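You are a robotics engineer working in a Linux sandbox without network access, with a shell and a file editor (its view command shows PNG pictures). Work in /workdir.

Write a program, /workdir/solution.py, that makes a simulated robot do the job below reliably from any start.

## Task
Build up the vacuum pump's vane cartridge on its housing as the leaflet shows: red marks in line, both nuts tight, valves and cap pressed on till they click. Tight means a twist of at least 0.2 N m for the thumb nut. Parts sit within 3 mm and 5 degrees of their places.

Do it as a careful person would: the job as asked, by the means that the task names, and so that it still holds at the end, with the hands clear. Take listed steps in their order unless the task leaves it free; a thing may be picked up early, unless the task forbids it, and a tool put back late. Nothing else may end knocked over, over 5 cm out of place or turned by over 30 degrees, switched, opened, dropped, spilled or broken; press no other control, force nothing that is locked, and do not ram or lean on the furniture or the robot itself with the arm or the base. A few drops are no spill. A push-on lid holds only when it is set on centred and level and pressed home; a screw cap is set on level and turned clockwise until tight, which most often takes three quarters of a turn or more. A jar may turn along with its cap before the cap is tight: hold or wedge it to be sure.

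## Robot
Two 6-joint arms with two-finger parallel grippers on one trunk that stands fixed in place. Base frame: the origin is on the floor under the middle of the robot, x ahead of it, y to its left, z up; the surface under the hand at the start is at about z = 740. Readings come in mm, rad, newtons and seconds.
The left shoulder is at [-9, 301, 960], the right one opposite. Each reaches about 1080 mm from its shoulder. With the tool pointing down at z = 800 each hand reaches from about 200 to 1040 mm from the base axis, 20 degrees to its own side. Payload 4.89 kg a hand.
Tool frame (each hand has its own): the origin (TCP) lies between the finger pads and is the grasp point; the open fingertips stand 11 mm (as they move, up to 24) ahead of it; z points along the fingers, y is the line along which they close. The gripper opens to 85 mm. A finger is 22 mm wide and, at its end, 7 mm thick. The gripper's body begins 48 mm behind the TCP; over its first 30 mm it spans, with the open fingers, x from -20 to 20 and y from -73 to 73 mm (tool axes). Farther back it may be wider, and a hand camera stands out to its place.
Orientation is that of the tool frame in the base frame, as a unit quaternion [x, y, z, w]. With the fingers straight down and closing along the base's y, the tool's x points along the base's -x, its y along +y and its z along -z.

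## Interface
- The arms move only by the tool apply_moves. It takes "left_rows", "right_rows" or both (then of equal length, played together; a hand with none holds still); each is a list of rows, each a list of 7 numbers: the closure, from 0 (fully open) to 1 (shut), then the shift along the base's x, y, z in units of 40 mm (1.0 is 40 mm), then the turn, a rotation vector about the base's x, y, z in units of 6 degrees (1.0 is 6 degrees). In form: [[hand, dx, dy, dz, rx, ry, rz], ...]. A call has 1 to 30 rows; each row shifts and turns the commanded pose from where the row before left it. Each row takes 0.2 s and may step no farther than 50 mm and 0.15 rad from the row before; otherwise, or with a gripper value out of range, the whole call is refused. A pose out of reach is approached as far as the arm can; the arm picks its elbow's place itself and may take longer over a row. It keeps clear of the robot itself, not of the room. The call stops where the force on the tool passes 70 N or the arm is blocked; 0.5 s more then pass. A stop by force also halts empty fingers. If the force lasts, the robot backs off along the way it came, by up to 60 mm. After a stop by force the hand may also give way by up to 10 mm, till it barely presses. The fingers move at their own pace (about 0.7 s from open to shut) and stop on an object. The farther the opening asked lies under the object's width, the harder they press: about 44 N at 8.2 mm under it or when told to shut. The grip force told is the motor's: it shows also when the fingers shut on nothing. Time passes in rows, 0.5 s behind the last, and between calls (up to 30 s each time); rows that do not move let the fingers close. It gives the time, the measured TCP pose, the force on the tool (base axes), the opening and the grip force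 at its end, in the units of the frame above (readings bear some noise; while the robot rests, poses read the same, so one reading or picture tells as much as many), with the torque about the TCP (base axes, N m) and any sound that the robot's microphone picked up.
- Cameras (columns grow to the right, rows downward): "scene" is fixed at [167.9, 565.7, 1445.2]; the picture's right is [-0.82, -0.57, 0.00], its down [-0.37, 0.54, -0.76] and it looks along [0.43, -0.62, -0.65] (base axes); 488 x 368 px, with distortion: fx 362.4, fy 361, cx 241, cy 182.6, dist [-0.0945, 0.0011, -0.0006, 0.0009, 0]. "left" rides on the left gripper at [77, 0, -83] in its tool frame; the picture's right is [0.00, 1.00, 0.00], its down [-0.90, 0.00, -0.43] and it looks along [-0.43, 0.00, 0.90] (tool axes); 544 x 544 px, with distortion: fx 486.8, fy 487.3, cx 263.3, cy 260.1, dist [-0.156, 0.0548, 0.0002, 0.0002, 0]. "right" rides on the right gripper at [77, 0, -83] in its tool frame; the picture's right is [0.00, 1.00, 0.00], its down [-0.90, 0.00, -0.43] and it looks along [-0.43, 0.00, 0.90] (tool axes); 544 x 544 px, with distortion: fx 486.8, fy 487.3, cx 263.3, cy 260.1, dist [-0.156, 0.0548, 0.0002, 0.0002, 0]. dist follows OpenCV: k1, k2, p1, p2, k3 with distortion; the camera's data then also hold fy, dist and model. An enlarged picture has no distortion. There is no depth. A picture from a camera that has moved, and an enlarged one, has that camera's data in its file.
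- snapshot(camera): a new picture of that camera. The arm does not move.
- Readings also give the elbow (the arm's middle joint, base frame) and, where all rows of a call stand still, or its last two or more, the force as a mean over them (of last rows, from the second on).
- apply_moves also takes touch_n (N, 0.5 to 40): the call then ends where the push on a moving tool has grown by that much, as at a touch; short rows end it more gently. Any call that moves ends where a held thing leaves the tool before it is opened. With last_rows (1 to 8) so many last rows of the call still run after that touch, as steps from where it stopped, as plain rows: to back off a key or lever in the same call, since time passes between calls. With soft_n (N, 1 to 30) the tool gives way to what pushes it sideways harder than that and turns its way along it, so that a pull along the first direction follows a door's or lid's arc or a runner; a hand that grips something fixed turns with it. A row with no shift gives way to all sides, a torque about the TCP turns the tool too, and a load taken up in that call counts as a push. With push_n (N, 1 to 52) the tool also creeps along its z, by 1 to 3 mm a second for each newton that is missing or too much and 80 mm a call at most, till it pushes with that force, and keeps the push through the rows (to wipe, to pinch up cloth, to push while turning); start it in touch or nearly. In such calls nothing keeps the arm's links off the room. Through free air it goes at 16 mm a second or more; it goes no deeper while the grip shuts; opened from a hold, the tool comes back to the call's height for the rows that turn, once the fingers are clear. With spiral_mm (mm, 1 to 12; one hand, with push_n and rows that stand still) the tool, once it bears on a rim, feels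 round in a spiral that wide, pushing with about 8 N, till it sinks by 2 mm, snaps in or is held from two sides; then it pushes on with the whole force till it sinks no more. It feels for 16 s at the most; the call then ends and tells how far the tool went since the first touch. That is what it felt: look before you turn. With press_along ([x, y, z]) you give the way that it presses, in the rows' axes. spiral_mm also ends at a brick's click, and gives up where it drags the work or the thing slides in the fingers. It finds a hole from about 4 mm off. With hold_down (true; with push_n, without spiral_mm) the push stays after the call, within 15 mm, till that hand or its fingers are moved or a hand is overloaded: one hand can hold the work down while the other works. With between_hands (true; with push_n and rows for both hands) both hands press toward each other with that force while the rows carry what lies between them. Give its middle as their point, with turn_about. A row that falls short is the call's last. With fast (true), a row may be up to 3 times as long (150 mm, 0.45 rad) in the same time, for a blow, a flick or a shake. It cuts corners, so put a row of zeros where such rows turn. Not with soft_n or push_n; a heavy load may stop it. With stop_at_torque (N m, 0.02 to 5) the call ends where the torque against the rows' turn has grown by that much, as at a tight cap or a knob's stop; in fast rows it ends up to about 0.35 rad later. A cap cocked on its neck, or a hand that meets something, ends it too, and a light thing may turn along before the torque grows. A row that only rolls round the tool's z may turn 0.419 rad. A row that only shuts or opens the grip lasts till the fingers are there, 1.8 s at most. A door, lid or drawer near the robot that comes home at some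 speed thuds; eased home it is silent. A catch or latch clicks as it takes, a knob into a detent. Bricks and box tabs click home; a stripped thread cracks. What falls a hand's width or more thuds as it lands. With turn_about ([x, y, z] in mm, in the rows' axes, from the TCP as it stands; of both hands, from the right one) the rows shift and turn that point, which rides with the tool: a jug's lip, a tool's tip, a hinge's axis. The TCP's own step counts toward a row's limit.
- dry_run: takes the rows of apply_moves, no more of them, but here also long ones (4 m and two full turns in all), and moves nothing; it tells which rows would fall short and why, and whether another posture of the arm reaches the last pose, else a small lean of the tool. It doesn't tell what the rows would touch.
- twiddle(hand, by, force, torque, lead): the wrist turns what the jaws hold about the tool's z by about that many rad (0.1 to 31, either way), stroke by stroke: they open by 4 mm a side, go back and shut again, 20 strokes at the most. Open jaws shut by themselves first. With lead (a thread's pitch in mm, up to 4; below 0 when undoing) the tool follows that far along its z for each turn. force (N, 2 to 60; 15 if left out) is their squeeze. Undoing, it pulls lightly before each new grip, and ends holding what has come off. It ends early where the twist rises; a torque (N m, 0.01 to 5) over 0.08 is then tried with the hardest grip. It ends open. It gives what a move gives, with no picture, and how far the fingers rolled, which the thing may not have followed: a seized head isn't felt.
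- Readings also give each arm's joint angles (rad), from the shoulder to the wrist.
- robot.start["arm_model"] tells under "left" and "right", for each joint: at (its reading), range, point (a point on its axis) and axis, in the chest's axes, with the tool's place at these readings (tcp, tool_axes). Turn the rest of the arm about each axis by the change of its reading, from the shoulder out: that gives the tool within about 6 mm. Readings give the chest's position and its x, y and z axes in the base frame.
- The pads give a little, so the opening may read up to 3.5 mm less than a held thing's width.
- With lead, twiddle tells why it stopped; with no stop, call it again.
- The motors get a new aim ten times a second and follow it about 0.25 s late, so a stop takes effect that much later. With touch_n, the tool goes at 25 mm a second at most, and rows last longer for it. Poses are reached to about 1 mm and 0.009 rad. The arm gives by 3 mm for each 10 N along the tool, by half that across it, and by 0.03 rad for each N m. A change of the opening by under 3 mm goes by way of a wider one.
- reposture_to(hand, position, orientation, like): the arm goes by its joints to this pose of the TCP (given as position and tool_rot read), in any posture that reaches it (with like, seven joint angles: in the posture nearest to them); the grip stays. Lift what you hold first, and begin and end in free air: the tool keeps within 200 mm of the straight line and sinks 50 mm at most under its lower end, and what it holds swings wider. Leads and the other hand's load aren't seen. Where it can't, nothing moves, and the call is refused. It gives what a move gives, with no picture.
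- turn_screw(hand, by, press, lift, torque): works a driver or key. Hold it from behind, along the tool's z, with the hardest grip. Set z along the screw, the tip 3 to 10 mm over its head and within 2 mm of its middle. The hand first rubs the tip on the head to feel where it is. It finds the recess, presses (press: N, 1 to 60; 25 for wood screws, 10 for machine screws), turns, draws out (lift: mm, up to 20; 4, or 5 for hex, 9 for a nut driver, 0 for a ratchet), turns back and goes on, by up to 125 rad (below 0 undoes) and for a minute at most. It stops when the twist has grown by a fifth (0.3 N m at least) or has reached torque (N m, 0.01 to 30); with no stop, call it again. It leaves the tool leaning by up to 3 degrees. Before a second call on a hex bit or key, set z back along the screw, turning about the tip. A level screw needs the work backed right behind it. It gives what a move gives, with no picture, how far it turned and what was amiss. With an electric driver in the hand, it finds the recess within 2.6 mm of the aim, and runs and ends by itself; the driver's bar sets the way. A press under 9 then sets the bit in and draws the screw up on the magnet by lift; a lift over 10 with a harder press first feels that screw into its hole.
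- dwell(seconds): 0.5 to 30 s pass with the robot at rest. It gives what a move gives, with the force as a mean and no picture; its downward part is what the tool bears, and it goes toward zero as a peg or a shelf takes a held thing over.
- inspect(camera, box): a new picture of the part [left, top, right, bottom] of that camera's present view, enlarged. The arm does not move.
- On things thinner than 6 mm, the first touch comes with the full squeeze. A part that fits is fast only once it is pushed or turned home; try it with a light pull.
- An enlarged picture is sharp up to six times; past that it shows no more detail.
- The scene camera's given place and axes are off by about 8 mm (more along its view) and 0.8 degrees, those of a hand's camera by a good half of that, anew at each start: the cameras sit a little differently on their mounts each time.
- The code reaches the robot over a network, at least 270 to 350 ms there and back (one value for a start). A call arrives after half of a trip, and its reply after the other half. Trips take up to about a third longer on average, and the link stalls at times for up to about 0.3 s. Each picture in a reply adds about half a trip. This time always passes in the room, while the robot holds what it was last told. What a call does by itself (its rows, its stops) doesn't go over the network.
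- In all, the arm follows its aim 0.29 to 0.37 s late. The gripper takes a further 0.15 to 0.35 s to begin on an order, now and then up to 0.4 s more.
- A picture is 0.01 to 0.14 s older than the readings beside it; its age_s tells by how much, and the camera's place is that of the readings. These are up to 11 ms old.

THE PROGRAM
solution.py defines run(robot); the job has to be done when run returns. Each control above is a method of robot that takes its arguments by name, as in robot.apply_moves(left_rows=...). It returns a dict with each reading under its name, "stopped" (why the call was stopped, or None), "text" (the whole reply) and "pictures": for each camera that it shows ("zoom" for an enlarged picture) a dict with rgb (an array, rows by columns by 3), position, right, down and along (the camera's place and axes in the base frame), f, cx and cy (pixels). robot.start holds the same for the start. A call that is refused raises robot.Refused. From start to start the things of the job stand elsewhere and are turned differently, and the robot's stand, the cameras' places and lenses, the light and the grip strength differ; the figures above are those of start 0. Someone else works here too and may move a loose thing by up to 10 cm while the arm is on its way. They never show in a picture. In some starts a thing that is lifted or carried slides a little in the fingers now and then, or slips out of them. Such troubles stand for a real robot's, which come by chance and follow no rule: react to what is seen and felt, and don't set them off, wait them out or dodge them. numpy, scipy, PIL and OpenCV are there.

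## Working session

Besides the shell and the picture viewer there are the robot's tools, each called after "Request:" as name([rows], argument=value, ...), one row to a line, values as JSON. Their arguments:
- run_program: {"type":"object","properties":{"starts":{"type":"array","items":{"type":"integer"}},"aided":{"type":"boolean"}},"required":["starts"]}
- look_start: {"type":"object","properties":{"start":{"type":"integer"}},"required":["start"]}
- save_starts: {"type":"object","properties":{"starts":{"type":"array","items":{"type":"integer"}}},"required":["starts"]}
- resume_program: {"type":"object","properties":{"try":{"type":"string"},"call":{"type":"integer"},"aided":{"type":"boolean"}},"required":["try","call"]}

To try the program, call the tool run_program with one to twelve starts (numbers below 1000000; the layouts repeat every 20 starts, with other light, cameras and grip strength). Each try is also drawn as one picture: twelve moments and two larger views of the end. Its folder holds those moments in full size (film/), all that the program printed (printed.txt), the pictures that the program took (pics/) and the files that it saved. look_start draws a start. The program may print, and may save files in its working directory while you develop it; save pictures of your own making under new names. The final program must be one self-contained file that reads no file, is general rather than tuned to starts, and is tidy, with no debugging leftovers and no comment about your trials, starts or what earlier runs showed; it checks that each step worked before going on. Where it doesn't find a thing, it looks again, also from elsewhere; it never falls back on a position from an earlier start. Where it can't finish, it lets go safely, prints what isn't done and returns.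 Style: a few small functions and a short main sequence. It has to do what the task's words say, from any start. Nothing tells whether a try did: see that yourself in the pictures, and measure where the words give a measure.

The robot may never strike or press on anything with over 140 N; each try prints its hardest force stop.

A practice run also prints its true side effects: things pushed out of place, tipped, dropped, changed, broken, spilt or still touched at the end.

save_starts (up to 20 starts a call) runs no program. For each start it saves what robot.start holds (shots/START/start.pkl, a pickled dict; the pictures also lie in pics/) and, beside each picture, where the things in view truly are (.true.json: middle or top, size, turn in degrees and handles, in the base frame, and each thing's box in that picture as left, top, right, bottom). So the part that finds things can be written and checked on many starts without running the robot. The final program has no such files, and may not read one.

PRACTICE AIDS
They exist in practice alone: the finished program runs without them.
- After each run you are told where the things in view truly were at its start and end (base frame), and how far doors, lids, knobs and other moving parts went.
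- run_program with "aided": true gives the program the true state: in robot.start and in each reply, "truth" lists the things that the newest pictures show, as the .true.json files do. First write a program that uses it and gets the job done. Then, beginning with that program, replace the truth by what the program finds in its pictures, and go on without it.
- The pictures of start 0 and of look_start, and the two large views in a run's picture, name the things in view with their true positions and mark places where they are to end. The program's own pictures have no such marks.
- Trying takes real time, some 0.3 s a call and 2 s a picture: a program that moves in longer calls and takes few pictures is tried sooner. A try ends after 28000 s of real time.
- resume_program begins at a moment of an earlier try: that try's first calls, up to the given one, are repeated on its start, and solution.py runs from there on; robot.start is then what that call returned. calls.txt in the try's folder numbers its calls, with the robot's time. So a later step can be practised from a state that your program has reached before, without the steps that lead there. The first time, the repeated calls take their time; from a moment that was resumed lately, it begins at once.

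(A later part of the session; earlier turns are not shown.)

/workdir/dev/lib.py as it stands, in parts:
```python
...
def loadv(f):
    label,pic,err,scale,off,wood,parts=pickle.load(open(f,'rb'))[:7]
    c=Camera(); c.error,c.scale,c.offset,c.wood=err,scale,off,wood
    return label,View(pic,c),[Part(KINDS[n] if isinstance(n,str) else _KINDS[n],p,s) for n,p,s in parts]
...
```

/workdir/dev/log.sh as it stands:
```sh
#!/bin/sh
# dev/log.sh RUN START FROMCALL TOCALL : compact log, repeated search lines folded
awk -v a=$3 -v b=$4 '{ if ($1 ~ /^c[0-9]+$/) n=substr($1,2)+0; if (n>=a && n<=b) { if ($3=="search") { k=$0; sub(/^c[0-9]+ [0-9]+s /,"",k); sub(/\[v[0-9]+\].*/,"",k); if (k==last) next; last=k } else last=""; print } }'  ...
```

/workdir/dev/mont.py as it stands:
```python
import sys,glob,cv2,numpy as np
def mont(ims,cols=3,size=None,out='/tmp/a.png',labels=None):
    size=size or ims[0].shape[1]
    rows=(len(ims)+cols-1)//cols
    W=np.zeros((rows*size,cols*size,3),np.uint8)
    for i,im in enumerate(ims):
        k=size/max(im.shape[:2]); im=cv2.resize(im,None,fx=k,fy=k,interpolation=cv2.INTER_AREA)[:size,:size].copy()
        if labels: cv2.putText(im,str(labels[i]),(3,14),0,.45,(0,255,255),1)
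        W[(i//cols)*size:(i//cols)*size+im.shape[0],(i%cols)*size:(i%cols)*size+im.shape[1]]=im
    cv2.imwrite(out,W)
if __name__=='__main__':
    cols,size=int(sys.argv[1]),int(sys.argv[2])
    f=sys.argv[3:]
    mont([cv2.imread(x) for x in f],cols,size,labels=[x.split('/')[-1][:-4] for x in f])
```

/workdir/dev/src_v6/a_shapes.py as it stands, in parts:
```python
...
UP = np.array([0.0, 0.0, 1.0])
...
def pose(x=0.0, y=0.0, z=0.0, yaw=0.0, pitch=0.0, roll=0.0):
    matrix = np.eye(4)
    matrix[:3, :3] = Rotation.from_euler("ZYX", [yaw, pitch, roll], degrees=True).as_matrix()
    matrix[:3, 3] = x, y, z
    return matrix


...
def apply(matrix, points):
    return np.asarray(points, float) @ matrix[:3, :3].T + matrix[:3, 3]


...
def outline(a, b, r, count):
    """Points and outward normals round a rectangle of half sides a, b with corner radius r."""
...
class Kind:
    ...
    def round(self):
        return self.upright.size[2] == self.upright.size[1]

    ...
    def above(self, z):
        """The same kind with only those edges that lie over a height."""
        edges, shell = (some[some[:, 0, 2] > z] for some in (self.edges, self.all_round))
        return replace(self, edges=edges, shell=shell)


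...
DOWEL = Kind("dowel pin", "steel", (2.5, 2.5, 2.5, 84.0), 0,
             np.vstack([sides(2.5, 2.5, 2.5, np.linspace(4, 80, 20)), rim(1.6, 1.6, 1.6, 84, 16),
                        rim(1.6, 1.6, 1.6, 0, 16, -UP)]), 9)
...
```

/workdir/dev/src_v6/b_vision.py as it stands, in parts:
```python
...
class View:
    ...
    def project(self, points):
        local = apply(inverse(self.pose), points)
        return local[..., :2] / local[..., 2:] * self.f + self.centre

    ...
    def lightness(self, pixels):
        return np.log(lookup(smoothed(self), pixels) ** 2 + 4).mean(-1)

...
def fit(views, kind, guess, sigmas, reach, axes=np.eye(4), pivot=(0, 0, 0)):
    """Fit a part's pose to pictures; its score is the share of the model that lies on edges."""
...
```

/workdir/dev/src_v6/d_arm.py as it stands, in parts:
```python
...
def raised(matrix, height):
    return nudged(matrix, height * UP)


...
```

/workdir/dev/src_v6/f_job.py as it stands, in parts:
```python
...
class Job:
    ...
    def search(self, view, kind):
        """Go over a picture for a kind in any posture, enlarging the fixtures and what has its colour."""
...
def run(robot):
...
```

```bash
cd /workdir && ls runs/018_start158 | head -30; ls runs/018_start158/film runs/018_start158/pics | head -40; sed -n 220,228p runs/018_start158/calls.txt | cut -c1-600; head -12 runs/018_start158/printed.txt | cut -c1-900; dev/log.sh 018 158 325 520 200 | grep -v "off by\|rotor\|colour\|postures" | head -90
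```

```text
calls.txt
e0107.pkl
e0233.pkl
e0253.pkl
e0271.pkl
e0291.pkl
e0316.pkl
e0332.pkl
e0519.pkl
film
film.png
pics
printed.txt
solution.py
state_0048.pkl
state_0073.pkl
state_0092.pkl
state_0125.pkl
state_0144.pkl
state_0164.pkl
state_0184.pkl
state_0202.pkl
state_0220.pkl
state_0285.pkl
state_0346.pkl
state_0363.pkl
state_0381.pkl
state_0399.pkl
state_0415.pkl
state_0431.pkl
runs/018_start158/film:
00_0s.png
01_39s.png
02_78s.png
03_161s.png
04_237s.png
05_342s.png
06_543s.png
07_758s.png
08_1009s.png
09_1194s.png
10_1490s.png
11_1668s.png

runs/018_start158/pics:
000_left.json
000_left.png
000_right.json
000_right.png
000_scene.json
000_scene.png
004_right.json
004_right.png
006_right.json
006_right.png
009_right.json
009_right.png
011_right.json
011_right.png
013_right.json
013_right.png
016_right.json
016_right.png
018_right.json
018_right.png
021_right.json
021_right.png
024_zoom.json
024_zoom.png
026_zoom.json
220 515.3 s inspect
221 542.8 s apply_moves
222 543.2 s snapshot
223 570.9 s apply_moves
224 572.4 s apply_moves
225 574.0 s apply_moves
226 576.8 s apply_moves
227 577.2 s inspect
228 581.6 s apply_moves
c27 45s right housing [ 715.9  -109.77  779.65] -89.99 0.79 
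c48 82s left housing [ 715.95 -109.82  780.03] -90.09 0.81 
c48 82s parts [('dowel pin', 763, -274, 1.0), ('dowel pin', 763, -346, 1.0), ('exhaust valve', 684, -226, 0.97), ('bearing cap', 791, -76, 0.96), ('short rotor', 553, 133, 0.93), ('tall rotor', 681, 129, 0.91), ('tall stator', 749, 40, 0.91), ('tall vane', 727, -256, 0.9), ('tall vane', 727, -292, 0.9), ('middle plate', 785, 275, 0.88), ('exhaust valve', 693, -269, 0.88), ('short stator', 481, -75, 0.87), ('thumb nut', 860, -404, 0.87), ('end cover', 383, -22, 0.86), ('spacer collar', 780, -183, 0.85), ('spacer collar', 568, -266, 0.82), ('shaft seal', 577, -449, 0.8), ('short vane', 682, -118, 0.78), ('thumb nut', 424, -231, 0.75), ('short vane', 516, -194, 0.7), ('thumb nut', 586, 427, 0.58)] 
c48 82s == step 0 shaft seal 
c51 120s plan (11, 11, 11, 8) [ 577.82 -448.89  739.65] -0.00 right plain direct 
c53 123s look shaft seal 8 right [ 577.82 -448.89  739.65] [0.6  0.01 0.  ] 0.88 [v1]
c57 130s gripped 21.80 room 6.00 grip [ 0.    0.   27.54] 0 35.00 slip [-0.45  0.01 -0.79] 
c61 140s off by [ 0.36 -0.13 -0.  ] [-0.36  0.2  -0.09] 
c65 147s off by [-0.33 -0.15  0.9 ] [ 0.   -0.26  0.42] 
c66 149s lowered 1.89 
c70 156s tamped 0.39 
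c73 161s check shaft seal True [ 0.03 -0.41  0.68] 0.00 0.62 [v2]
c332 892s examined short vane [ 595.9 -109.8 747.45] 8 15.60 [ 596.46 -108.73 747.45] 0 1.08 [e332] T:[]
c332 892s plan (6.25, 1.95, 0.5, 15.6) [ 596.46 -108.73 739.65] -159.63 right plain direct 
c334 908s look short vane 15.60 right [ 596.46 -108.73 739.65] [0.41 0.25 0. ] 0.85 [v40]
c338 914s gripped 4.00 room 6.00 grip [-4. -0. 31.11] 0 16.90 slip [ 0.11 -0.41 0.34] 
c342 924s lowered -0.44 
c346 932s check short vane True [0.24 0.11 0.6 ] -0.25 0.53 [v41]
c346 932s slot -2.2965052 -0.022470951 
c346 932s slot -2.3421896 -0.020409107 
c346 932s == step 10 end cover 
c348 937s plan (48.0, 29.0, 11.0, 12.0) [384.21 -22.29 739.65] 90.55 right plain direct 
c350 940s look end cover 12.00 right [384.21 -22.29 739.65] [0.14 0.5 0. ] 0.70 [v42]
c353 946s gripped 58.00 room 6.00 grip [ 0. 0. 21.68] 0 71.00 slip [ 0.52 -0.01 0.97] 
c358 959s lowered 35.10 
c359 966s wiggled [-0. 0.19 0.2 ] [-0.08 0.08 -0.09] 
c363 974s check end cover True [-0.64 -0.49 0.82] -0.29 0.76 [v43]
c363 974s == step 11 dowel pin 
c365 978s plan (2.5, 2.5, 2.5, 84.0) [ 763.36 -274.21 752.05] -90.10 right plain direct 
c367 981s look dowel pin 84.00 right [ 763.36 -274.21 752.05] [1.19 0.43 0. ] 0.60 [v44]
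c371 987s gripped 4.80 room 6.00 grip [ 0. -0. 99.05] 0 18.00 slip [-0.11 -0.39 0.2 ] 
c373 990s in hand 4.80 [ 2. -0.81 -0.04] [0.58 1.44 0. ] 0.65 [v45]
c377 1002s lowered -0.08 
c381 1009s check dowel pin True [0.15 0.28 1.18] 0.00 0.51 [v46]
c381 1009s == step 12 dowel pin 
c383 1013s plan (2.5, 2.5, 2.5, 84.0) [ 763.24 -346.21 752.05] -90.10 right plain direct 
c385 1016s look dowel pin 84.00 right [ 763.24 -346.21 752.05] [1.06 0.32 0. ] 0.61 [v47]
c388 1021s gripped 4.60 room 6.00 grip [ 0. -0. 99.05] 0 18.00 slip [-0.8 0.41 1.3 ] 
c390 1025s in hand 4.60 [ 0.62 0.49 -0.32] [-0.34 0.99 0. ] 0.65 [v48]
c395 1038s lowered 0.53 
c399 1043s check dowel pin True [ 0. -0.02 -0.3 ] 0.00 0.43 [v49]
c399 1043s == step 13 spacer collar 
c401 1047s plan (8, 8, 8, 10) [ 568.66 -266.46 739.65] -0.00 right plain direct 
c403 1050s look spacer collar 10 right [ 568.66 -266.46 739.65] [0.35 0.35 0. ] 0.83 [v50]
c407 1057s gripped 15.90 room 6.00 grip [ 0. 0. 26.18] 0 29.00 slip [ 0.36 -0.55 -0.44] 
c411 1066s lowered 0.00 
c415 1072s check spacer collar True [0.21 0.24 0.03] 0.00 0.69 [v51]
c415 1072s == step 14 spacer collar 
c417 1076s plan (8, 8, 8, 10) [ 779.89 -183.08 739.65] -0.00 right plain direct 
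c419 1078s look spacer collar 10 right [ 779.89 -183.08 739.65] [0.63 0.12 0. ] 0.88 [v52]
c422 1084s gripped 14.70 room 6.00 grip [ 0. 0. 26.18] 0 29.00 slip [-0.82 -0. -1.14] 
c427 1094s lowered -0.00 
c431 1101s check spacer collar True [ 0.6 -0.09 -0.28] 0.00 0.75 [v53]
c431 1101s == step 15 thumb nut 
c433 1106s plan (12.45, 12.45, 12.45, 15) [ 860.62 -403.99 739.65] -0.00 right plain direct 
c435 1109s look thumb nut 15 right [ 860.62 -403.99 739.65] [ 0.59 -0.32 0. ] 0.67 [v54]
c439 1116s gripped 24.20 room 6.00 grip [ 0. -0. 29.91] 0 37.90 slip [0.57 0.88 0.64] 
c444 1126s lowered 0.10 
c445 1194s twiddled 884.80 None 18.33 
c446 1259s twiddled 881.70 None 15.71 
c447 1295s ! twiddle the twist at the wrist rose to the torque asked for [] 
c447 1295s twiddled 880.20 the twist at the wrist rose to the torque asked for 4.62 
c450 1299s check thumb nut True [-0.06 -0.15 0.76] 0.00 0.83 [v55]
c450 1299s == step 16 thumb nut 
c452 1303s plan (12.45, 12.45, 12.45, 15) [ 424.31 -231.09 739.65] -0.00 right plain direct 
c454 1307s look thumb nut 15 right [ 424.31 -231.09 739.65] [ 0.47 -0.14 0. ] 0.62 [v56]
c457 1312s gripped 24.60 room 6.00 grip [ 0. 0. 29.91] 0 37.90 slip [0.79 0.25 1.04] 
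c462 1322s lowered 0.10 
c463 1388s twiddled 887.00 None 18.33 
c464 1453s twiddled 884.80 None 15.71 
c465 1490s ! twiddle the twist at the wrist rose to the torque asked for [] 
c465 1490s twiddled 884.20 the twist at the wrist rose to the torque asked for 4.17 
c468 1494s check thumb nut True [ 0.07 -0.31 0.44] 0.00 0.82 [v57]
c468 1494s == step 17 bearing cap 
c470 1502s plan (12.15, 12.15, 12.15, 12) [790.97 -75.4 739.65] -0.00 right plain direct 
c472 1506s look bearing cap 12 right [790.97 -75.4 739.65] [ 0.22 -0.41 0. ] 0.79 [v58]
c475 1511s gripped 24.10 room 6.00 grip [-1.56 -0. 27.94] 0 37.30 slip [ 0.69 -0.83 0.41] 
c482 1525s lowered 1.10 
c483 1528s ! apply_moves [('heard', 'snap')] 
c483 1528s pressed 22 869.90 1 
c487 1536s check bearing cap True [-0.06 -0.45 0.41] 0.00 0.96 [v59]
c487 1536s == step 18 exhaust valve 
c489 1544s plan (7, 7, 7, 12) [ 693.97 -268.71 739.65] -0.00 right plain direct 
c491 1556s look exhaust valve 12 right [ 693.97 -268.71 739.65] [-0.05 0.01 0. ] 0.92 [v60]
c496 1563s gripped 14.00 room 2.28 grip [ 7. -0. 30.2] 0 22.00 slip [0.15 0.08 0.25] 
c500 1575s lowered 1.60 
c501 1577s ! apply_moves [('heard', 'snap')] 
c501 1577s pressed 22 872.40 1 
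c505 1583s check exhaust valve True [-0.18 -0.12 0.13] 0.00 0.85 [v61]
c505 1583s == step 19 exhaust valve 
c507 1590s plan (7, 7, 7, 12) [ 683.88 -226.08 739.65] -0.00 right plain direct 
c509 1596s look exhaust valve 12 right [ 683.88 -226.08 739.65] [0.33 0.04 0. ] 0.96 [v62]
the fingers met something beside the exhaust valve
c511 1599s recover [ 690.4 -230.7 772.4] 26.40 
c519 1614s examined exhaust valve [ 683.88 -226.08 745.65] 8 12 [ 684.03 -226.02 745.65] 0 1.17 [e519] T:[]
c519 1614s plan (7, 7, 7, 12) [ 684.03 -226.02 739.65] -90.09 right plain direct 
```

```bash
cd /workdir && export OMP_NUM_THREADS=1 OPENBLAS_NUM_THREADS=1; python3 dev/mont.py 2 500 runs/018_start157/v011.jpg runs/018_start157/v012.jpg runs/018_start157/v013.jpg runs/018_start157/v014.jpg; cat dev/t_top.py; cat dev/lib.py; sed -n 130,170p runs/018_start157/calls.txt | tr '\n' ';'
```

```text
exec(open('/workdir/dev/lib.py').read())
def top(b,extra=()):
    im=np.full((700,1000,3),255,np.uint8)
    px=lambda P: np.int32(np.c_[(400-P[:,1]),(1050-P[:,0])])
    for s in [*b.obstacles(),*extra]:
        if s.size[0]>1000 or s.size[1]>1000: continue
        cv2.polylines(im,[px(surround(s,0,s.size[3],64))],True,(0,0,200) if isinstance(s,Part) else (0,0,0),1)
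        if isinstance(s,Part): cv2.putText(im,f'{s.kind.name} {s.score:.2f}',tuple(int(v) for v in px(s.middle[None])[0]),0,.35,(200,0,0),1)
    return im
if __name__=='__main__':
    j=load_job(sorted(glob.glob(f'runs/{sys.argv[1]}/state_*.pkl'))[0]); j.bench.bumps=[]
    cv2.imwrite('/tmp/a.png',top(j.bench)); print([(p.kind.name,p.pose[:2,3].round(),round(heading(p.pose))) for p in j.bench.parts if p.size[0]>40])
import glob,pickle,json,sys,time
sys.path.insert(0,'/workdir/dev')
from mont import mont
for _f in sorted(glob.glob('/workdir/src/*.py'))+['/workdir/dev/debug.py']: exec(compile(open(_f).read(),_f,'exec'))
def say(*a,**k): pass
def draw(view,parts,label=True):
    im=view.rgb[...,::-1].copy()
    for p in parts:
        e=moved(p.kind.edges,p.pose); e=e[showing(e,view.pose[:3,3])]
        for u in view.project(e[:,0]):
            if abs(u).max()<3000: cv2.circle(im,(int(u[0]*8),int(u[1]*8)),4,(0,255,0),-1,cv2.LINE_AA,3)
        u=view.project(p.pose[:3,3])
        if label and abs(u).max()<3000: cv2.putText(im,f'{p.kind.name[:9]} {p.score:.2f}',(int(u[0])+8,int(u[1])-8),0,.4,(0,0,255),1)
    return im
def survey_log(d):
    L=pickle.load(open(d+'/log.pkl','rb')); C={'left':Camera(),'right':Camera()}
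    for p in L: p['v']=C[p['h']].view(p,p['tool'][0])
    T={(t['name'],*t['centre']):t for p in L if p.get('truth') for t in p['truth']}
    return L,C,list(T.values())
def calibrated_log(d,close=False):
    L,C,T=survey_log(d); c=pickle.load(open('/workdir/dev/cal.pkl','rb'))[d]
    for h in C: C[h].error,C[h].scale=c[h][:2]
    if close: return [p['v'] for p in L if p['tag']!='survey']
    return [p['v'] for p in L if p['tag']=='survey'],T,c['H']
KINDS={k.name:k for k in _KINDS if not k.righted}
def loadv(f):
    label,pic,err,scale,off,wood,parts=pickle.load(open(f,'rb'))[:7]
    c=Camera(); c.error,c.scale,c.offset,c.wood=err,scale,off,wood
    return label,View(pic,c),[Part(KINDS[n] if isinstance(n,str) else _KINDS[n],p,s) for n,p,s in parts]
class FakeRobot:
    class Refused(Exception): pass
    def __init__(s,k=0): s.start=pickle.load(open(f'/workdir/shots/{k}/start.pkl','rb'))
def load_job(f):
    j=Job(FakeRobot()); restore(j,pickle.load(open(f,'rb'))); return j
def loadpic(f):
    p=json.load(open(f[:-4]+'.json')); p['rgb']=cv2.imread(f)[...,::-1].copy(); return p
def replay_views(d):
    fs=[f for f in sorted(glob.glob(d+'/pics/*.png')) if not f.split('/')[-1].startswith('000')][:23]
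    C=[Camera(),Camera()]
    return [View(loadpic(f),C[i>=13]) for i,f in enumerate(fs)]
def truth_of(k):
    import os
    T={}
    for f in glob.glob(f'/workdir/shots/{k%20}/pics/*.true.json'):
        j=json.load(open(f))
        for t in (j if isinstance(j,list) else j.get('things',[])): T[(t['name'],*t['centre'])]=t
    return list(T.values())
130 297.5 s apply_moves;131 301.9 s apply_moves;132 302.3 s inspect;133 312.0 s apply_moves;134 315.5 s apply_moves;135 315.9 s snapshot;136 325.2 s apply_moves;137 325.6 s inspect;138 329.2 s apply_moves;139 330.4 s apply_moves;140 332.8 s apply_moves;141 337.0 s apply_moves;142 338.8 s apply_moves;143 342.2 s apply_moves;144 342.6 s snapshot;145 346.6 s apply_moves;146 346.9 s inspect;147 350.1 s apply_moves;148 350.5 s inspect;149 353.8 s apply_moves;150 354.1 s inspect;151 361.4 s apply_moves;152 361.8 s inspect;153 367.0 s apply_moves;154 367.4 s inspect;155 370.6 s apply_moves;156 371.0 s inspect;157 374.2 s apply_moves;158 374.6 s inspect;159 379.2 s apply_moves;160 380.6 s apply_moves;161 383.6 s apply_moves;162 384.0 s snapshot;163 388.3 s apply_moves;164 388.6 s inspect;165 391.9 s apply_moves;166 392.2 s inspect;167 395.5 s apply_moves;168 395.8 s inspect;169 404.7 s apply_moves;170 406.1 s apply_moves;
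```

View /tmp/a.png

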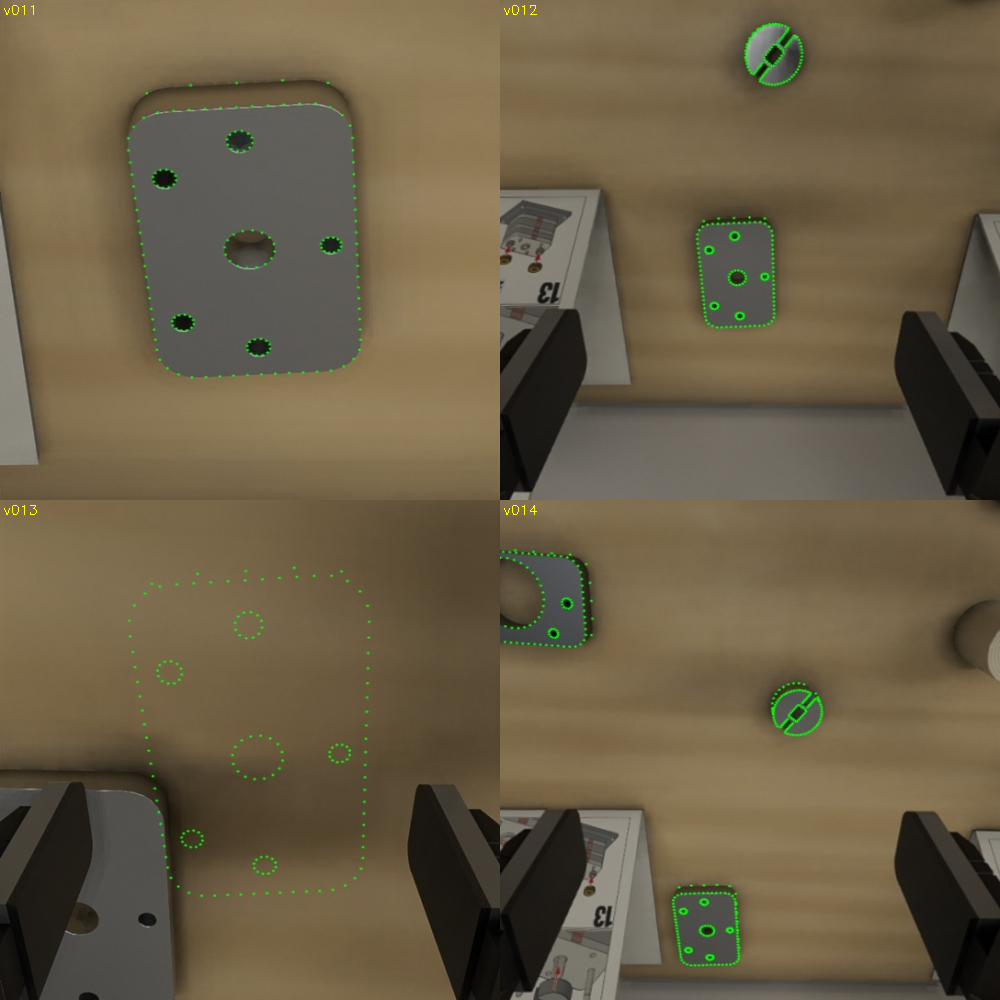

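```bash
cd /workdir && cat dev/t_plan2.py; ls runs | sed 's/_start/ /' | awk '$1>=16{print $1, $2, $2%20}' | sort -k3n | tr '\n' ';'; dev/log.sh 018 147 330 420 200 | head -70
```

```text
exec(open('/workdir/dev/lib.py').read())
import multiprocessing as mp
def one(d):
    j=load_job(sorted(glob.glob(d+'/state_*.pkl'))[0]); b=j.bench; H=b.housing
    if not hasattr(b,'bumps'): b.bumps=[]
    b.doubts=[]
    if int(d.split('start')[1])%20==18:
        b.parts=[p for p in b.parts if not(p.kind is SHORT_VANE and (p.pose[0,3]>850 or apart(p.pose,H)<50))]+[Part(SHORT_VANE,pose(682.3,-118.9,b.z+12,117.9),0.7)]
    s=d[5:]+f' L{int(d.split("start")[1])%20}: '; t0=time.time()
    for st in STEPS:
        if b.parts_of(st.kind):
            p=max(b.parts_of(st.kind),key=lambda p:p.score)
            a,g,goal=j.plan(p,st); b.parts.remove(p)
            if not g: s+=f'DRAG {st.kind.name} {best_drag(a,p,b.obstacles(p)) is not None}; '
            else:
                t=g.tool(p.pose)
                room=clearances(a,[t],g.points(g.opened-g.width),standing_out(b.obstacles(p),p.pose[2,3]+p.sunk))[0]; room2=best_setting(a,g,goal,j.seat(a,goal),b.obstacles())[0]
                if goal is not st or room<1.8 or room2<.5: s+=f"{st.kind.name} {a.side[0]} {'' if goal is st else 'VIA'} x{g.pose[0,3]:.0f} l{leaning(g.pose):.0f} w{g.width:.1f} {room:.1f}/{room2:.1f}; "
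        b.add(Part(st.kind,H@pose(st.x,st.y,st.z)))
    return s+f' t={time.time()-t0:.0f}'
D={}
for d in sorted(glob.glob('runs/01[3-6]_*')): D[int(d.split('start')[1])%20]=d
with mp.Pool(2) as P:
    for s in P.imap(one,[D[k] for k in sorted(D) if len(sys.argv)<2 or str(k) in sys.argv]): print(s,flush=True)
016 100 0;017 120 0;016 101 1;017 121 1;016 102 2;016 103 3;017 123 3;016 104 4;017 125 5;018 145 5;017 126 6;018 146 6;016 107 7;018 147 7;017 128 8;018 148 8;016 109 9;016 110 10;018 150 10;017 131 11;018 151 11;016 112 12;016 113 13;017 134 14;018 154 14;016 115 15;018 155 15;017 136 16;018 156 16;017 137 17;018 157 17;016 118 18;017 138 18;018 158 18;017 139 19;018 159 19;c331 852s plan (2.5, 2.5, 2.5, 84.0) [ 762.43 -396.14 754.97] -89.97 right plain direct 
c333 855s look dowel pin 84.00 right [ 762.43 -396.14 754.97] [-1.41 -0.07 0. ] 0.47 [v43]
c336 860s gripped 4.30 room 6.00 grip [ 0. 0. 99.05] 0 18.00 slip [-0.01 -0.03 0.08] 
c338 864s in hand 4.30 [-0.99 0.86 -0.2 ] [-0.7 -0.32 0. ] 0.63 [v44]
c339 867s stopped before gate 7.69 
c340 869s lowered 84.49 
c341 875s wiggled [-0.34 0.01 84.49] [ 0.31 -0.18 0.24] 
c342 882s wiggled [ 0.16 -0.09 84.29] [ 0.19 -0.2 0.36] 
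c343 889s wiggled [-0.44 0.01 84.09] [ 0.19 -0.2 0.36] 
c346 892s in hand 4.30 [-1.88 -0.26 -0.19] [ 0.2 -1.06 -0. ] 0.60 [v45]
c347 895s stopped before gate 7.45 
c348 896s lowered 84.06 
c349 903s wiggled [-0.7 -0.39 83.96] [ 0.11 -0.02 0.25] 
c350 910s wiggled [-0.3 -0.39 83.76] [0.21 0.11 0.25] 
c351 917s wiggled [ 0.2 0.51 83.36] [0.2 0.22 0.24] 
c354 920s in hand 4.30 [-1.49 -1.1 -0.13] [ 0.86 -0.88 -0. ] 0.59 [v46]
c355 923s stopped before gate 6.92 
c356 924s lowered 83.20 
c357 931s wiggled [-0.63 -1.23 83.3 ] [ 0.21 -0.31 -0.08] 
c358 938s wiggled [-0.13 0.27 82.9 ] [-0.05 -0.12 -0.08] 
c359 945s wiggled [ 0.17 0.27 82.6 ] [-0.06 -0. -0.08] 
the dowel pin will not go into its place
c360 946s recover [ 693.5 -134.9 980.2] 4.30 
c363 951s in hand 4.30 [-1.34 0.22 -0.16] [-0.18 -0.82 -0. ] 0.41 [v47]
c364 957s off by [ 0.16 -0.1 0.11] [-0.2 -0.08 0.05] 
c365 960s lowered -1.30 
c369 965s plan (2.5, 2.5, 2.5, 84.0) [ 762.39 -324.14 754.97] -79.95 right plain direct 
c371 968s look dowel pin 84.00 right [ 762.39 -324.14 754.97] [-1.19 0.43 0. ] 0.55 [v48]
c374 973s gripped 4.90 room 6.00 grip [ 0. 0. 99.05] 0 18.00 slip [ 0.27 -0.34 0.58] 
c376 976s in hand 4.90 [-1.24 -0.09 -0.23] [ 0.02 -0.44 -0. ] 0.60 [v49]
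c377 980s stopped before gate 8.12 
c378 981s lowered 84.92 
c379 988s wiggled [-1.25 -0.17 84.52] [ 0.19 -0.3 0.01] 
c380 994s wiggled [ 0.45 0.43 84.72] [ 0.09 -0.43 0.01] 
c381 1001s wiggled [-0.15 -0.37 84.22] [ 0.19 -0.3 0.01] 
c384 1004s in hand 4.90 [-1.49 0.51 -0.12] [-0.41 -0.86 0. ] 0.64 [v50]
c385 1007s stopped before gate 7.61 
c386 1009s lowered 84.41 
c387 1016s wiggled [-1.1 -0.37 84.21] [-0.13 0.01 0.01] 
c388 1022s wiggled [ 0.2 0.63 84.21] [-0.13 0.01 0.01] 
c389 1029s wiggled [ 0.3 -0.37 83.81] [-0.16 0.23 0.01] 
c392 1032s in hand 4.90 [-1.49 0.95 -0.17] [-0.63 -0.83 -0.01] 0.61 [v51]
c393 1035s stopped before gate 7.22 
c394 1037s lowered 83.82 
c395 1043s wiggled [ 0.29 -0.4 83.62] [-0.18 -0.17 0.02] 
c396 1050s wiggled [-0.31 0. 83.42] [-0.18 -0.17 0.02] 
c397 1057s wiggled [ 0.49 0. 83.42] [-0.08 -0.04 0.02] 
the dowel pin will not go into its place
c398 1058s recover [ 695.4 -133.2 980.6] 4.90 
c401 1063s in hand 4.90 [-0.3 -0.87 0.19] [ 0.52 -0.61 0.01] 0.46 [v52]
c403 1070s off by [-0.1 0.17 -0.07] [ 0.15 -0.02 -0.2 ] 
c404 1073s lowered -1.47 
c408 1078s plan (2.5, 2.5, 2.5, 84.0) [ 762.39 -324.14 754.97] -79.95 right plain direct 
c410 1081s look dowel pin 84.00 right [ 762.39 -324.14 754.97] [-1.11 0.73 0. ] 0.45 [v53]
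c413 1086s gripped 5.00 room 6.00 grip [ 0. 0. 99.05] 0 18.00 slip [-0.68 -0.23 -0.83] 
c415 1090s in hand 5.00 [-1.09 -0.9 -0.05] [ 0.65 -0.67 0. ] 0.62 [v54]
c416 1093s stopped before gate 8.84 
c417 1094s lowered 84.99 
c418 1101s wiggled [-0.02 -0.21 84.89] [-0.3 -0.22 0.13] 
c419 1108s wiggled [ 0.08 -0.51 84.69] [-0.3 -0.22 0.13] 
c420 1114s wiggled [ 0.08 0.29 84.39] [-0.32 -0.11 0.13] 
```

```bash
cd /workdir && export OMP_NUM_THREADS=1 OPENBLAS_NUM_THREADS=1; python3 dev/mont.py 2 500 runs/018_start147/v028.jpg runs/018_start147/v029.jpg runs/018_start147/v031.jpg runs/018_start158/v046.jpg; grep -h "check dowel" runs/01[5-8]_*/printed.txt | cut -c1-100 | awk '{$1="";$2="";print}' | sort -k4,4 | head -80
```

```text
  check dowel pin False [-0.4 -0.18 -0.22] 0.00 0.42 [v31]
  check dowel pin True [ 0. -0.02 -0.3 ] 0.00 0.43 [v49]
  check dowel pin True [ 0.09 -0.18 -1.27] 0.00 0.43 [v45] T:[([795.0, -34.0, 810.0], 1), ([
  check dowel pin True [ 0.45 -0.23 -0.34] 0.00 0.41 [v31]
  check dowel pin True [ 0.47 -0.02 0.98] 0.00 0.38 [v40] T:[([696.0, -33.0, 810.0], 0), ([
  check dowel pin True [ 0.55 -0.04 0.42] 0.00 0.22 [v28]
  check dowel pin True [-0.05 -0.04 66.61] -0.00 0.58 [v29]
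  check dowel pin True [-0.05 0.11 0.82] 0.00 0.52 [v31]
  check dowel pin True [-0.06 -0.01 -0.25] 0.00 0.60 [v29]
  check dowel pin True [-0.09 0.01 -0.6 ] 0.00 0.49 [v32]
  check dowel pin True [-0.11 0.15 1.16] 0.00 0.53 [v25]
  check dowel pin True [-0.14 -0.02 -0.02] 0.00 0.50 [v28]
  check dowel pin True [-0.15 0.08 0.79] 0.00 0.48 [v28]
  check dowel pin True [-0.17 0.04 0.61] 0.00 0.56 [v28]
  check dowel pin True [-0.18 0.06 -0.4 ] 0.00 0.44 [v34]
  check dowel pin True [-0.26 0.03 0.37] 0.00 0.45 [v45] T:[([695.0, -34.0, 810.0], 0), ([
  check dowel pin True [-0.27 0.28 0.84] 0.00 0.40 [v130] T:[([696.0, -34.0, 810.0], 0),
  check dowel pin True [-0.38 0.13 -0.39] 0.00 0.38 [v28]
  check dowel pin True [0.01 0.1 0.38] 0.00 0.57 [v38] T:[([695.0, -34.0, 810.0], 0), ([764
  check dowel pin True [0.01 0.18 1.11] 0.00 0.50 [v38] T:[([696.0, -34.0, 810.0], 0), ([764
  check dowel pin True [0.02 0.05 0.25] 0.00 0.54 [v26]
  check dowel pin True [0.03 0.14 0.76] 0.00 0.58 [v127] T:[([696.0, -34.0, 810.0], 0), ([7
  check dowel pin True [0.03 0.17 0.86] 0.00 0.52 [v27]
  check dowel pin True [0.04 0.21 1.22] 0.00 0.38 [v41] T:[([695.0, -34.0, 810.0], 0), ([696
  check dowel pin True [0.05 0.08 0.23] 0.00 0.60 [v36] T:[([696.0, -34.0, 810.0], 1), ([764
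  check dowel pin True [0.07 0.03 0.39] 0.00 0.46 [v37] T:[([696.0, -33.0, 810.0], 0), ([764
  check dowel pin True [0.08 0.18 1.13] 0.00 0.54 [v31]
  check dowel pin True [0.11 0.08 0.37] 0.00 0.50 [v30]
  check dowel pin True [0.12 0.01 0.26] 0.00 0.36 [v48] T:[([695.0, -34.0, 810.0], 0), ([696
  check dowel pin True [0.15 0.28 1.18] 0.00 0.51 [v46]
  check dowel pin True [0.16 0.09 0.99] 0.00 0.37 [v29]
  check dowel pin True [0.18 0.08 0.19] 0.00 0.51 [v42] T:[([795.0, -33.0, 810.0], 0), ([864
  check dowel pin True [0.19 0.09 1.02] 0.00 0.33 [v41] T:[([795.0, -34.0, 810.0], 0), ([795
  check dowel pin True [0.23 0.22 1.02] 0.00 0.49 [v25]
  check dowel pin True [0.3 0. 0.7] 0.00 0.45 [v39] T:[([696.0, -34.0, 810.0], 1), ([695.0,
  check dowel pin True [0.35 0.02 0.7 ] 0.00 0.38 [v31]
  check dowel pin True [0.4 0.02 1.05] 0.00 0.38 [v41] T:[([696.0, -34.0, 810.0], 0), ([696
  check dowel pin True [0.48 0.3 0.82] 0.00 0.48 [v38] T:[([795.0, -34.0, 810.0], 0), ([864
```

View /tmp/a.png

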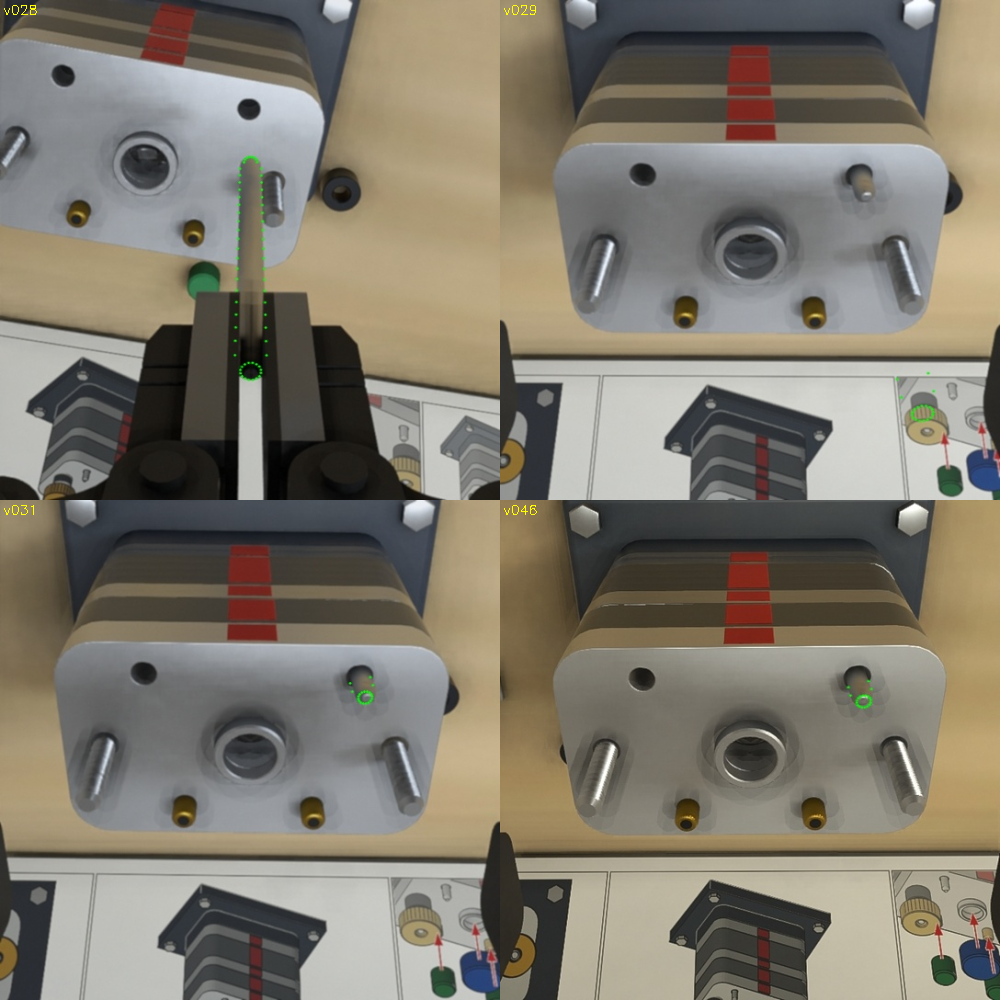

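```bash
cd /workdir && export OMP_NUM_THREADS=1 OPENBLAS_NUM_THREADS=1; cat > dev/t_dowel.py <<'EOF'
exec(open('/workdir/dev/lib.py').read())
import subprocess
L=subprocess.run("grep 'check dowel' runs/01[2-9]_*/printed.txt",shell=True,capture_output=True,text=True).stdout.splitlines()
for l in L:
    d=l.split('/printed')[0]; n=int(re.search(r'\[v(\d+)\]',l)[1])
    try: lab,v,P=loadv(f'{d}/v{n:03d}.pkl')
    except Exception as e: continue
    seat=P[1].pose
    def dark(seat):
        c=apply(seat,(0,0,73.8))
        inner=v.lightness(v.project(c+outline(1.2,1.2,1.2,12)[0])[None]); ring=v.lightness(v.project(c+outline(5.5,5.5,5.5,24)[0])[None])
        return np.median(inner)-np.median(ring)
    first=v.project(seat[:3,3]+74*UP)[0]>272
    other=seat@pose(52 if first else -52)
    sc=[]
    for h in (0,12,46,66.6):
        sc.append(round(float(fit([v],DOWEL.above(75-h),raised(seat,h),(0.6,0.6,2,0,0,0),1.3).score),2))
    print(d[5:],n,'own %.2f'%dark(seat),'other %.2f'%dark(other),'empty' if first else 'full',sc)
EOF
python3 dev/t_dowel.py
```

```text
013_start23 41 own -0.48 other -1.38 empty [0.44, 0.25, 0.25, 0.37]
013_start23 44 own -0.37 other -0.55 full [0.5, 0.12, 0.28, 0.17]
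013_start27 38 own -0.55 other -1.27 empty [0.58, 0.2, 0.2, 0.24]
013_start27 41 own -0.08 other -0.62 full [0.41, 0.16, 0.2, 0.21]
013_start32 44 own -0.26 other -1.33 empty [0.52, 0.14, 0.25, 0.17]
013_start32 47 own -0.32 other -0.41 full [0.32, 0.1, 0.26, 0.17]
016_start100 127 own -0.56 other -1.32 empty [0.58, 0.21, 0.2, 0.24]
016_start100 130 own -0.37 other -0.59 full [0.4, 0.14, 0.24, 0.23]
016_start101 38 own -0.43 other -1.42 empty [0.57, 0.19, 0.35, 0.19]
016_start101 41 own -0.36 other -0.44 full [0.38, 0.21, 0.31, 0.22]
016_start102 36 own -0.42 other -1.35 empty [0.6, 0.19, 0.21, 0.11]
016_start102 39 own -0.31 other -0.48 full [0.45, 0.2, 0.25, 0.24]
016_start103 37 own -0.55 other -1.36 empty [0.46, 0.17, 0.32, 0.25]
016_start103 40 own -0.31 other -0.52 full [0.38, 0.23, 0.36, 0.26]
016_start104 42 own -0.50 other -1.42 empty [0.51, 0.21, 0.26, 0.18]
016_start104 45 own -0.52 other -0.42 full [0.43, 0.27, 0.21, 0.24]
016_start109 38 own -0.51 other -1.38 empty [0.5, 0.18, 0.28, 0.25]
016_start109 41 own -0.38 other -0.43 full [0.38, 0.15, 0.26, 0.21]
016_start112 38 own -0.50 other -1.51 empty [0.48, 0.09, 0.16, 0.21]
016_start112 41 own -0.41 other -0.49 full [0.33, 0.11, 0.17, 0.17]
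016_start113 45 own -0.40 other -1.08 empty [0.45, 0.15, 0.25, 0.15]
016_start113 48 own -0.31 other -0.41 full [0.36, 0.2, 0.31, 0.23]
018_start145 28 own -0.46 other -1.23 empty [0.48, 0.2, 0.26, 0.21]
018_start145 31 own -0.48 other -0.57 full [0.52, 0.25, 0.23, 0.19]
018_start146 28 own -0.40 other -1.30 empty [0.56, 0.21, 0.29, 0.23]
018_start146 31 own -0.14 other -0.44 full [0.41, 0.06, 0.36, 0.23]
018_start147 29 own -0.55 other -1.35 empty [0.42, 0.19, 0.17, 0.31]
018_start147 31 own -0.50 other -1.29 empty [0.42, 0.08, 0.19, 0.25]
018_start148 25 own -0.61 other -1.36 empty [0.49, 0.15, 0.23, 0.2]
018_start148 28 own -0.16 other -0.62 full [0.38, 0.1, 0.3, 0.22]
018_start150 29 own -0.33 other -1.37 empty [0.6, 0.15, 0.31, 0.23]
018_start150 32 own -0.06 other -0.41 full [0.49, 0.19, 0.28, 0.16]
018_start151 28 own -0.32 other -1.26 empty [0.5, 0.11, 0.22, 0.24]
018_start151 31 own -0.30 other -0.37 full [0.38, 0.17, 0.28, 0.22]
018_start154 31 own -0.46 other -1.36 empty [0.54, 0.2, 0.29, 0.26]
018_start154 34 own -0.29 other -0.56 full [0.44, 0.26, 0.35, 0.25]
018_start155 26 own -0.36 other -1.43 empty [0.54, 0.22, 0.29, 0.25]
018_start155 29 own -0.28 other -0.38 full [0.37, 0.15, 0.37, 0.24]
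018_start156 25 own -0.49 other -1.35 empty [0.53, 0.23, 0.24, 0.24]
018_start156 28 own -0.44 other -0.42 full [0.22, 0.17, 0.25, 0.12]
018_start158 46 own -0.50 other -1.34 empty [0.51, 0.24, 0.22, 0.26]
018_start158 49 own -0.16 other -0.42 full [0.43, 0.23, 0.21, 0.2]
018_start159 27 own -0.47 other -1.32 empty [0.52, 0.23, 0.25, 0.33]
018_start159 30 own -0.22 other -0.42 full [0.5, 0.23, 0.28, 0.21]
```

```bash
cd /workdir && grep -h -A2 "check short vane" runs/01[5-8]_*/printed.txt | grep "check short\|slot" | sed -e 's/^c[0-9]* [0-9]*s //; s/T:.*//; s/\[v[0-9]*\]//' | tr '\n' ' ' | sed 's/check short vane/\n/g' | sed -e 's/  */ /g; s/\(\.[0-9][0-9]\)[0-9]*/\1/g' | sort | awk 'NR>1' | cut -c1-100; grep -h "check .* False" runs/01[5-8]_*/printed.txt | grep -v "short vane" | cut -c1-90 | awk '{$1="";$2="";print}' | sort | head -70
```

```text
 False [ 0.26 0.05 -0.01] 0.54 0.37 
 False [ 0.27 -0.02 0.05] -0.01 0.39 
 False [-0.01 -0.09 -0.28] 0.45 0.39 
 False [-0.1 0.02 0.09] 0.01 0.45 
 False [-0.1 0.04 0.44] 0.48 0.35 
 False [-0.13 0.13 0.45] -0.42 0.77 slot -1.05 
 False [-0.14 0. 0.11] 0.17 0.44 
 False [-0.17 0.16 0.38] 0.08 0.72 slot -1.01 
 False [-0.19 0.01 0.25] 0.05 0.36 
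 False [-0.19 0.01 0.72] 0.18 0.73 slot -1.03 
 False [-0.29 0.06 0.48] -0.03 0.77 slot -1.05 
 False [-0.34 0.01 0.52] 0.13 0.34 
 False [-0.37 -0.01 0.31] -0.18 0.72 slot -1.11 -0.03 
 False [-0.39 0.15 0.46] -0.46 0.75 slot -0.99 -0.03 
 False [0.11 0. 0.16] -0.21 0.36 
 False [0.38 0.01 0.85] 0.16 0.76 slot -0.99 
 False [0.47 0.16 0.1 ] -0.20 0.80 slot -0.87 -0.02 
 False [0.58 0.25 0.21] -0.47 0.69 slot -0.90 -0.01 
 False [0.96 0.2 2.7 ] 0.16 0.65 slot -2.10 
 True [ 0.01 -0.11 -0.54] 0.36 0.60 slot -2.36 -0.02 slot -2.36 -0.02 
 True [ 0.02 -0.01 -0.48] 2.08 0.82 slot -2.04 slot -2.08 
 True [ 0.13 0.08 -0.46] -1.04 0.63 slot -2.13 -0.03 slot -2.13 -0.03 
 True [ 0.15 -0.03 0.51] 2.14 0.47 slot -2.08 -0.01 
 True [ 0.32 -0.16 -0.16] 0.67 0.48 slot -2.13 -0.03 
 True [ 0.35 -0.03 0.16] -0.14 0.49 slot -2.37 
 True [ 0.47 0.05 -0.31] 1.53 0.52 slot -2.02 -0.05 slot -2.00 -0.04 
 True [ 0.53 -0.07 1.2 ] 0.61 0.57 slot -2.19 -0.03 slot -2.18 -0.03 
 True [ 0.57 -0.02 -0.48] -0.19 0.81 slot -1.97 slot -1.93 
 True [ 0.57 0.06 -0.74] 0.08 0.52 slot -1.48 -0.02 slot -1.49 -0.02 
 True [ 0.87 -0.09 0.23] -2.25 0.48 slot -1.77 
 True [-0. 0.14 1.31] 0.34 0.42 slot -1.39 
 True [-0.08 0.19 1.2 ] -0.28 0.67 slot -1.82 slot -1.82 
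 True [-0.11 -0.08 -0.44] -0.20 0.82 slot -2.01 -0.04 slot -1.95 -0.04 
 True [-0.18 0.14 0.58] 1.27 0.65 slot -2.05 slot -1.93 
 True [-0.2 0.07 -0.27] -0.68 0.47 slot -2.40 -0.03 
 True [-0.21 0.07 0.67] -0.02 0.76 slot -1.63 -0.02 slot -1.66 -0.02 
 True [-0.21 0.16 0.25] 0.27 0.74 slot -1.85 -0.03 slot -1.92 -0.03 
 True [-0.25 0.08 -0.28] -0.55 0.66 slot -1.85 -0.03 slot -1.85 -0.03 
 True [-0.25 0.22 0.57] -0.79 0.56 slot -2.21 slot -2.19 
 True [-0.35 -0.08 0. ] 0.63 0.53 slot -2.41 slot -2.42 
 True [-0.4 0.05 1.32] 0.16 0.64 slot -2.42 slot -2.41 
 True [-0.42 0.19 1.8 ] 0.61 0.70 slot -2.53 slot -2.56 
 True [-0.43 0.13 0.44] -0.60 0.58 slot -2.12 -0.04 slot -2.29 -0.04 
 True [-0.46 -0.08 1.82] 0.86 0.75 slot -2.20 slot -2.07 
 True [-0.62 0.24 0.03] -1.30 0.56 slot -1.99 -0.02 slot -1.99 -0.02 
 True [-0.63 0.33 2.25] 0.91 0.64 slot -2.49 slot -2.52 
 True [0.06 0.14 0.91] -0.84 0.79 slot -2.13 -0.00 slot -2.09 -0.01 
 True [0.13 0.19 0.46] 0.21 0.57 slot -2.33 slot -2.33 
 True [0.16 0.08 0.25] 0.81 0.48 slot -2.40 
 True [0.16 0.23 0.59] 0.25 0.76 slot -1.77 slot -1.74 
 True [0.2 0.15 0.67] 0.55 0.83 slot -1.89 slot -1.85 
 True [0.24 0.1 2.48] 0.58 0.67 slot -2.33 -0.04 slot -2.33 -0.03 
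 True [0.24 0.11 0.6 ] -0.25 0.53 slot -2.29 -0.02 slot -2.34 -0.02 
 True [0.28 0.1 0.56] 0.52 0.75 slot -2.04 -0.04 slot -2.03 -0.04 
 True [0.31 0.07 0.33] 0.37 0.70 slot -2.00 -0.02 slot -1.99 -0.02 
 True [0.31 0.17 1.05] -0.12 0.61 slot -2.21 -0.03 slot -2.21 -0.02 
 True [0.35 0.06 0.68] 0.86 0.51 slot -2.09 -0.02 slot -2.06 -0.02 
 True [0.35 0.14 0.7 ] 1.12 0.56 slot -2.26 -0.04 slot -2.21 -0.03 
 True [0.66 0.34 1.45] 0.53 0.59 slot -1.85 slot -1.80 
  check dowel pin False [-0.4 -0.18 -0.22] 0.00 0.42 [v31]
  check end cover False [-0.41 -0.18 0.64] -0.19 0.78 [v42] T:[([716.0, -60.0, 83
  check exhaust valve False [ 0.2 0.02 -0.07] 0.00 0.94 [v48]
  check middle plate False [ 0.21 -0.45 0.24] 0.01 0.75 [v16]
  check middle plate False [-0.31 -0.22 0.51] -0.12 0.74 [v14]
  check short stator False [-0.07 0.08 0.36] 0.41 0.77 [v26] T:[([716.0, -60.0,
  check short stator False [-0.16 -0.47 0.52] -0.07 0.77 [v18]
  check tall stator False [ 0.3 -0.74 63.5 ] 0.08 0.56 [v9] T:[([716.0, -60.0, 85
  check tall stator False [-0.18 0.15 0.43] 0.28 0.69 [v8]
  check tall stator False [-0.35 -0.04 0.38] -0.15 0.64 [v9] T:[([716.0, -60.0, 7
  check tall stator False [-0.49 -0.14 0.81] 0.04 0.71 [v6]
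  check tall vane False [ 0.28 -0.06 0.1 ] -0.58 0.55 [v15] T:[([715.0, -45.0, 79
  check thumb nut False [-0.46 -0.21 -0.19] 0.00 0.19 [v43]
  check thumb nut False [-0.52 -0.24 -0.71] 0.00 0.16 [v38]
```

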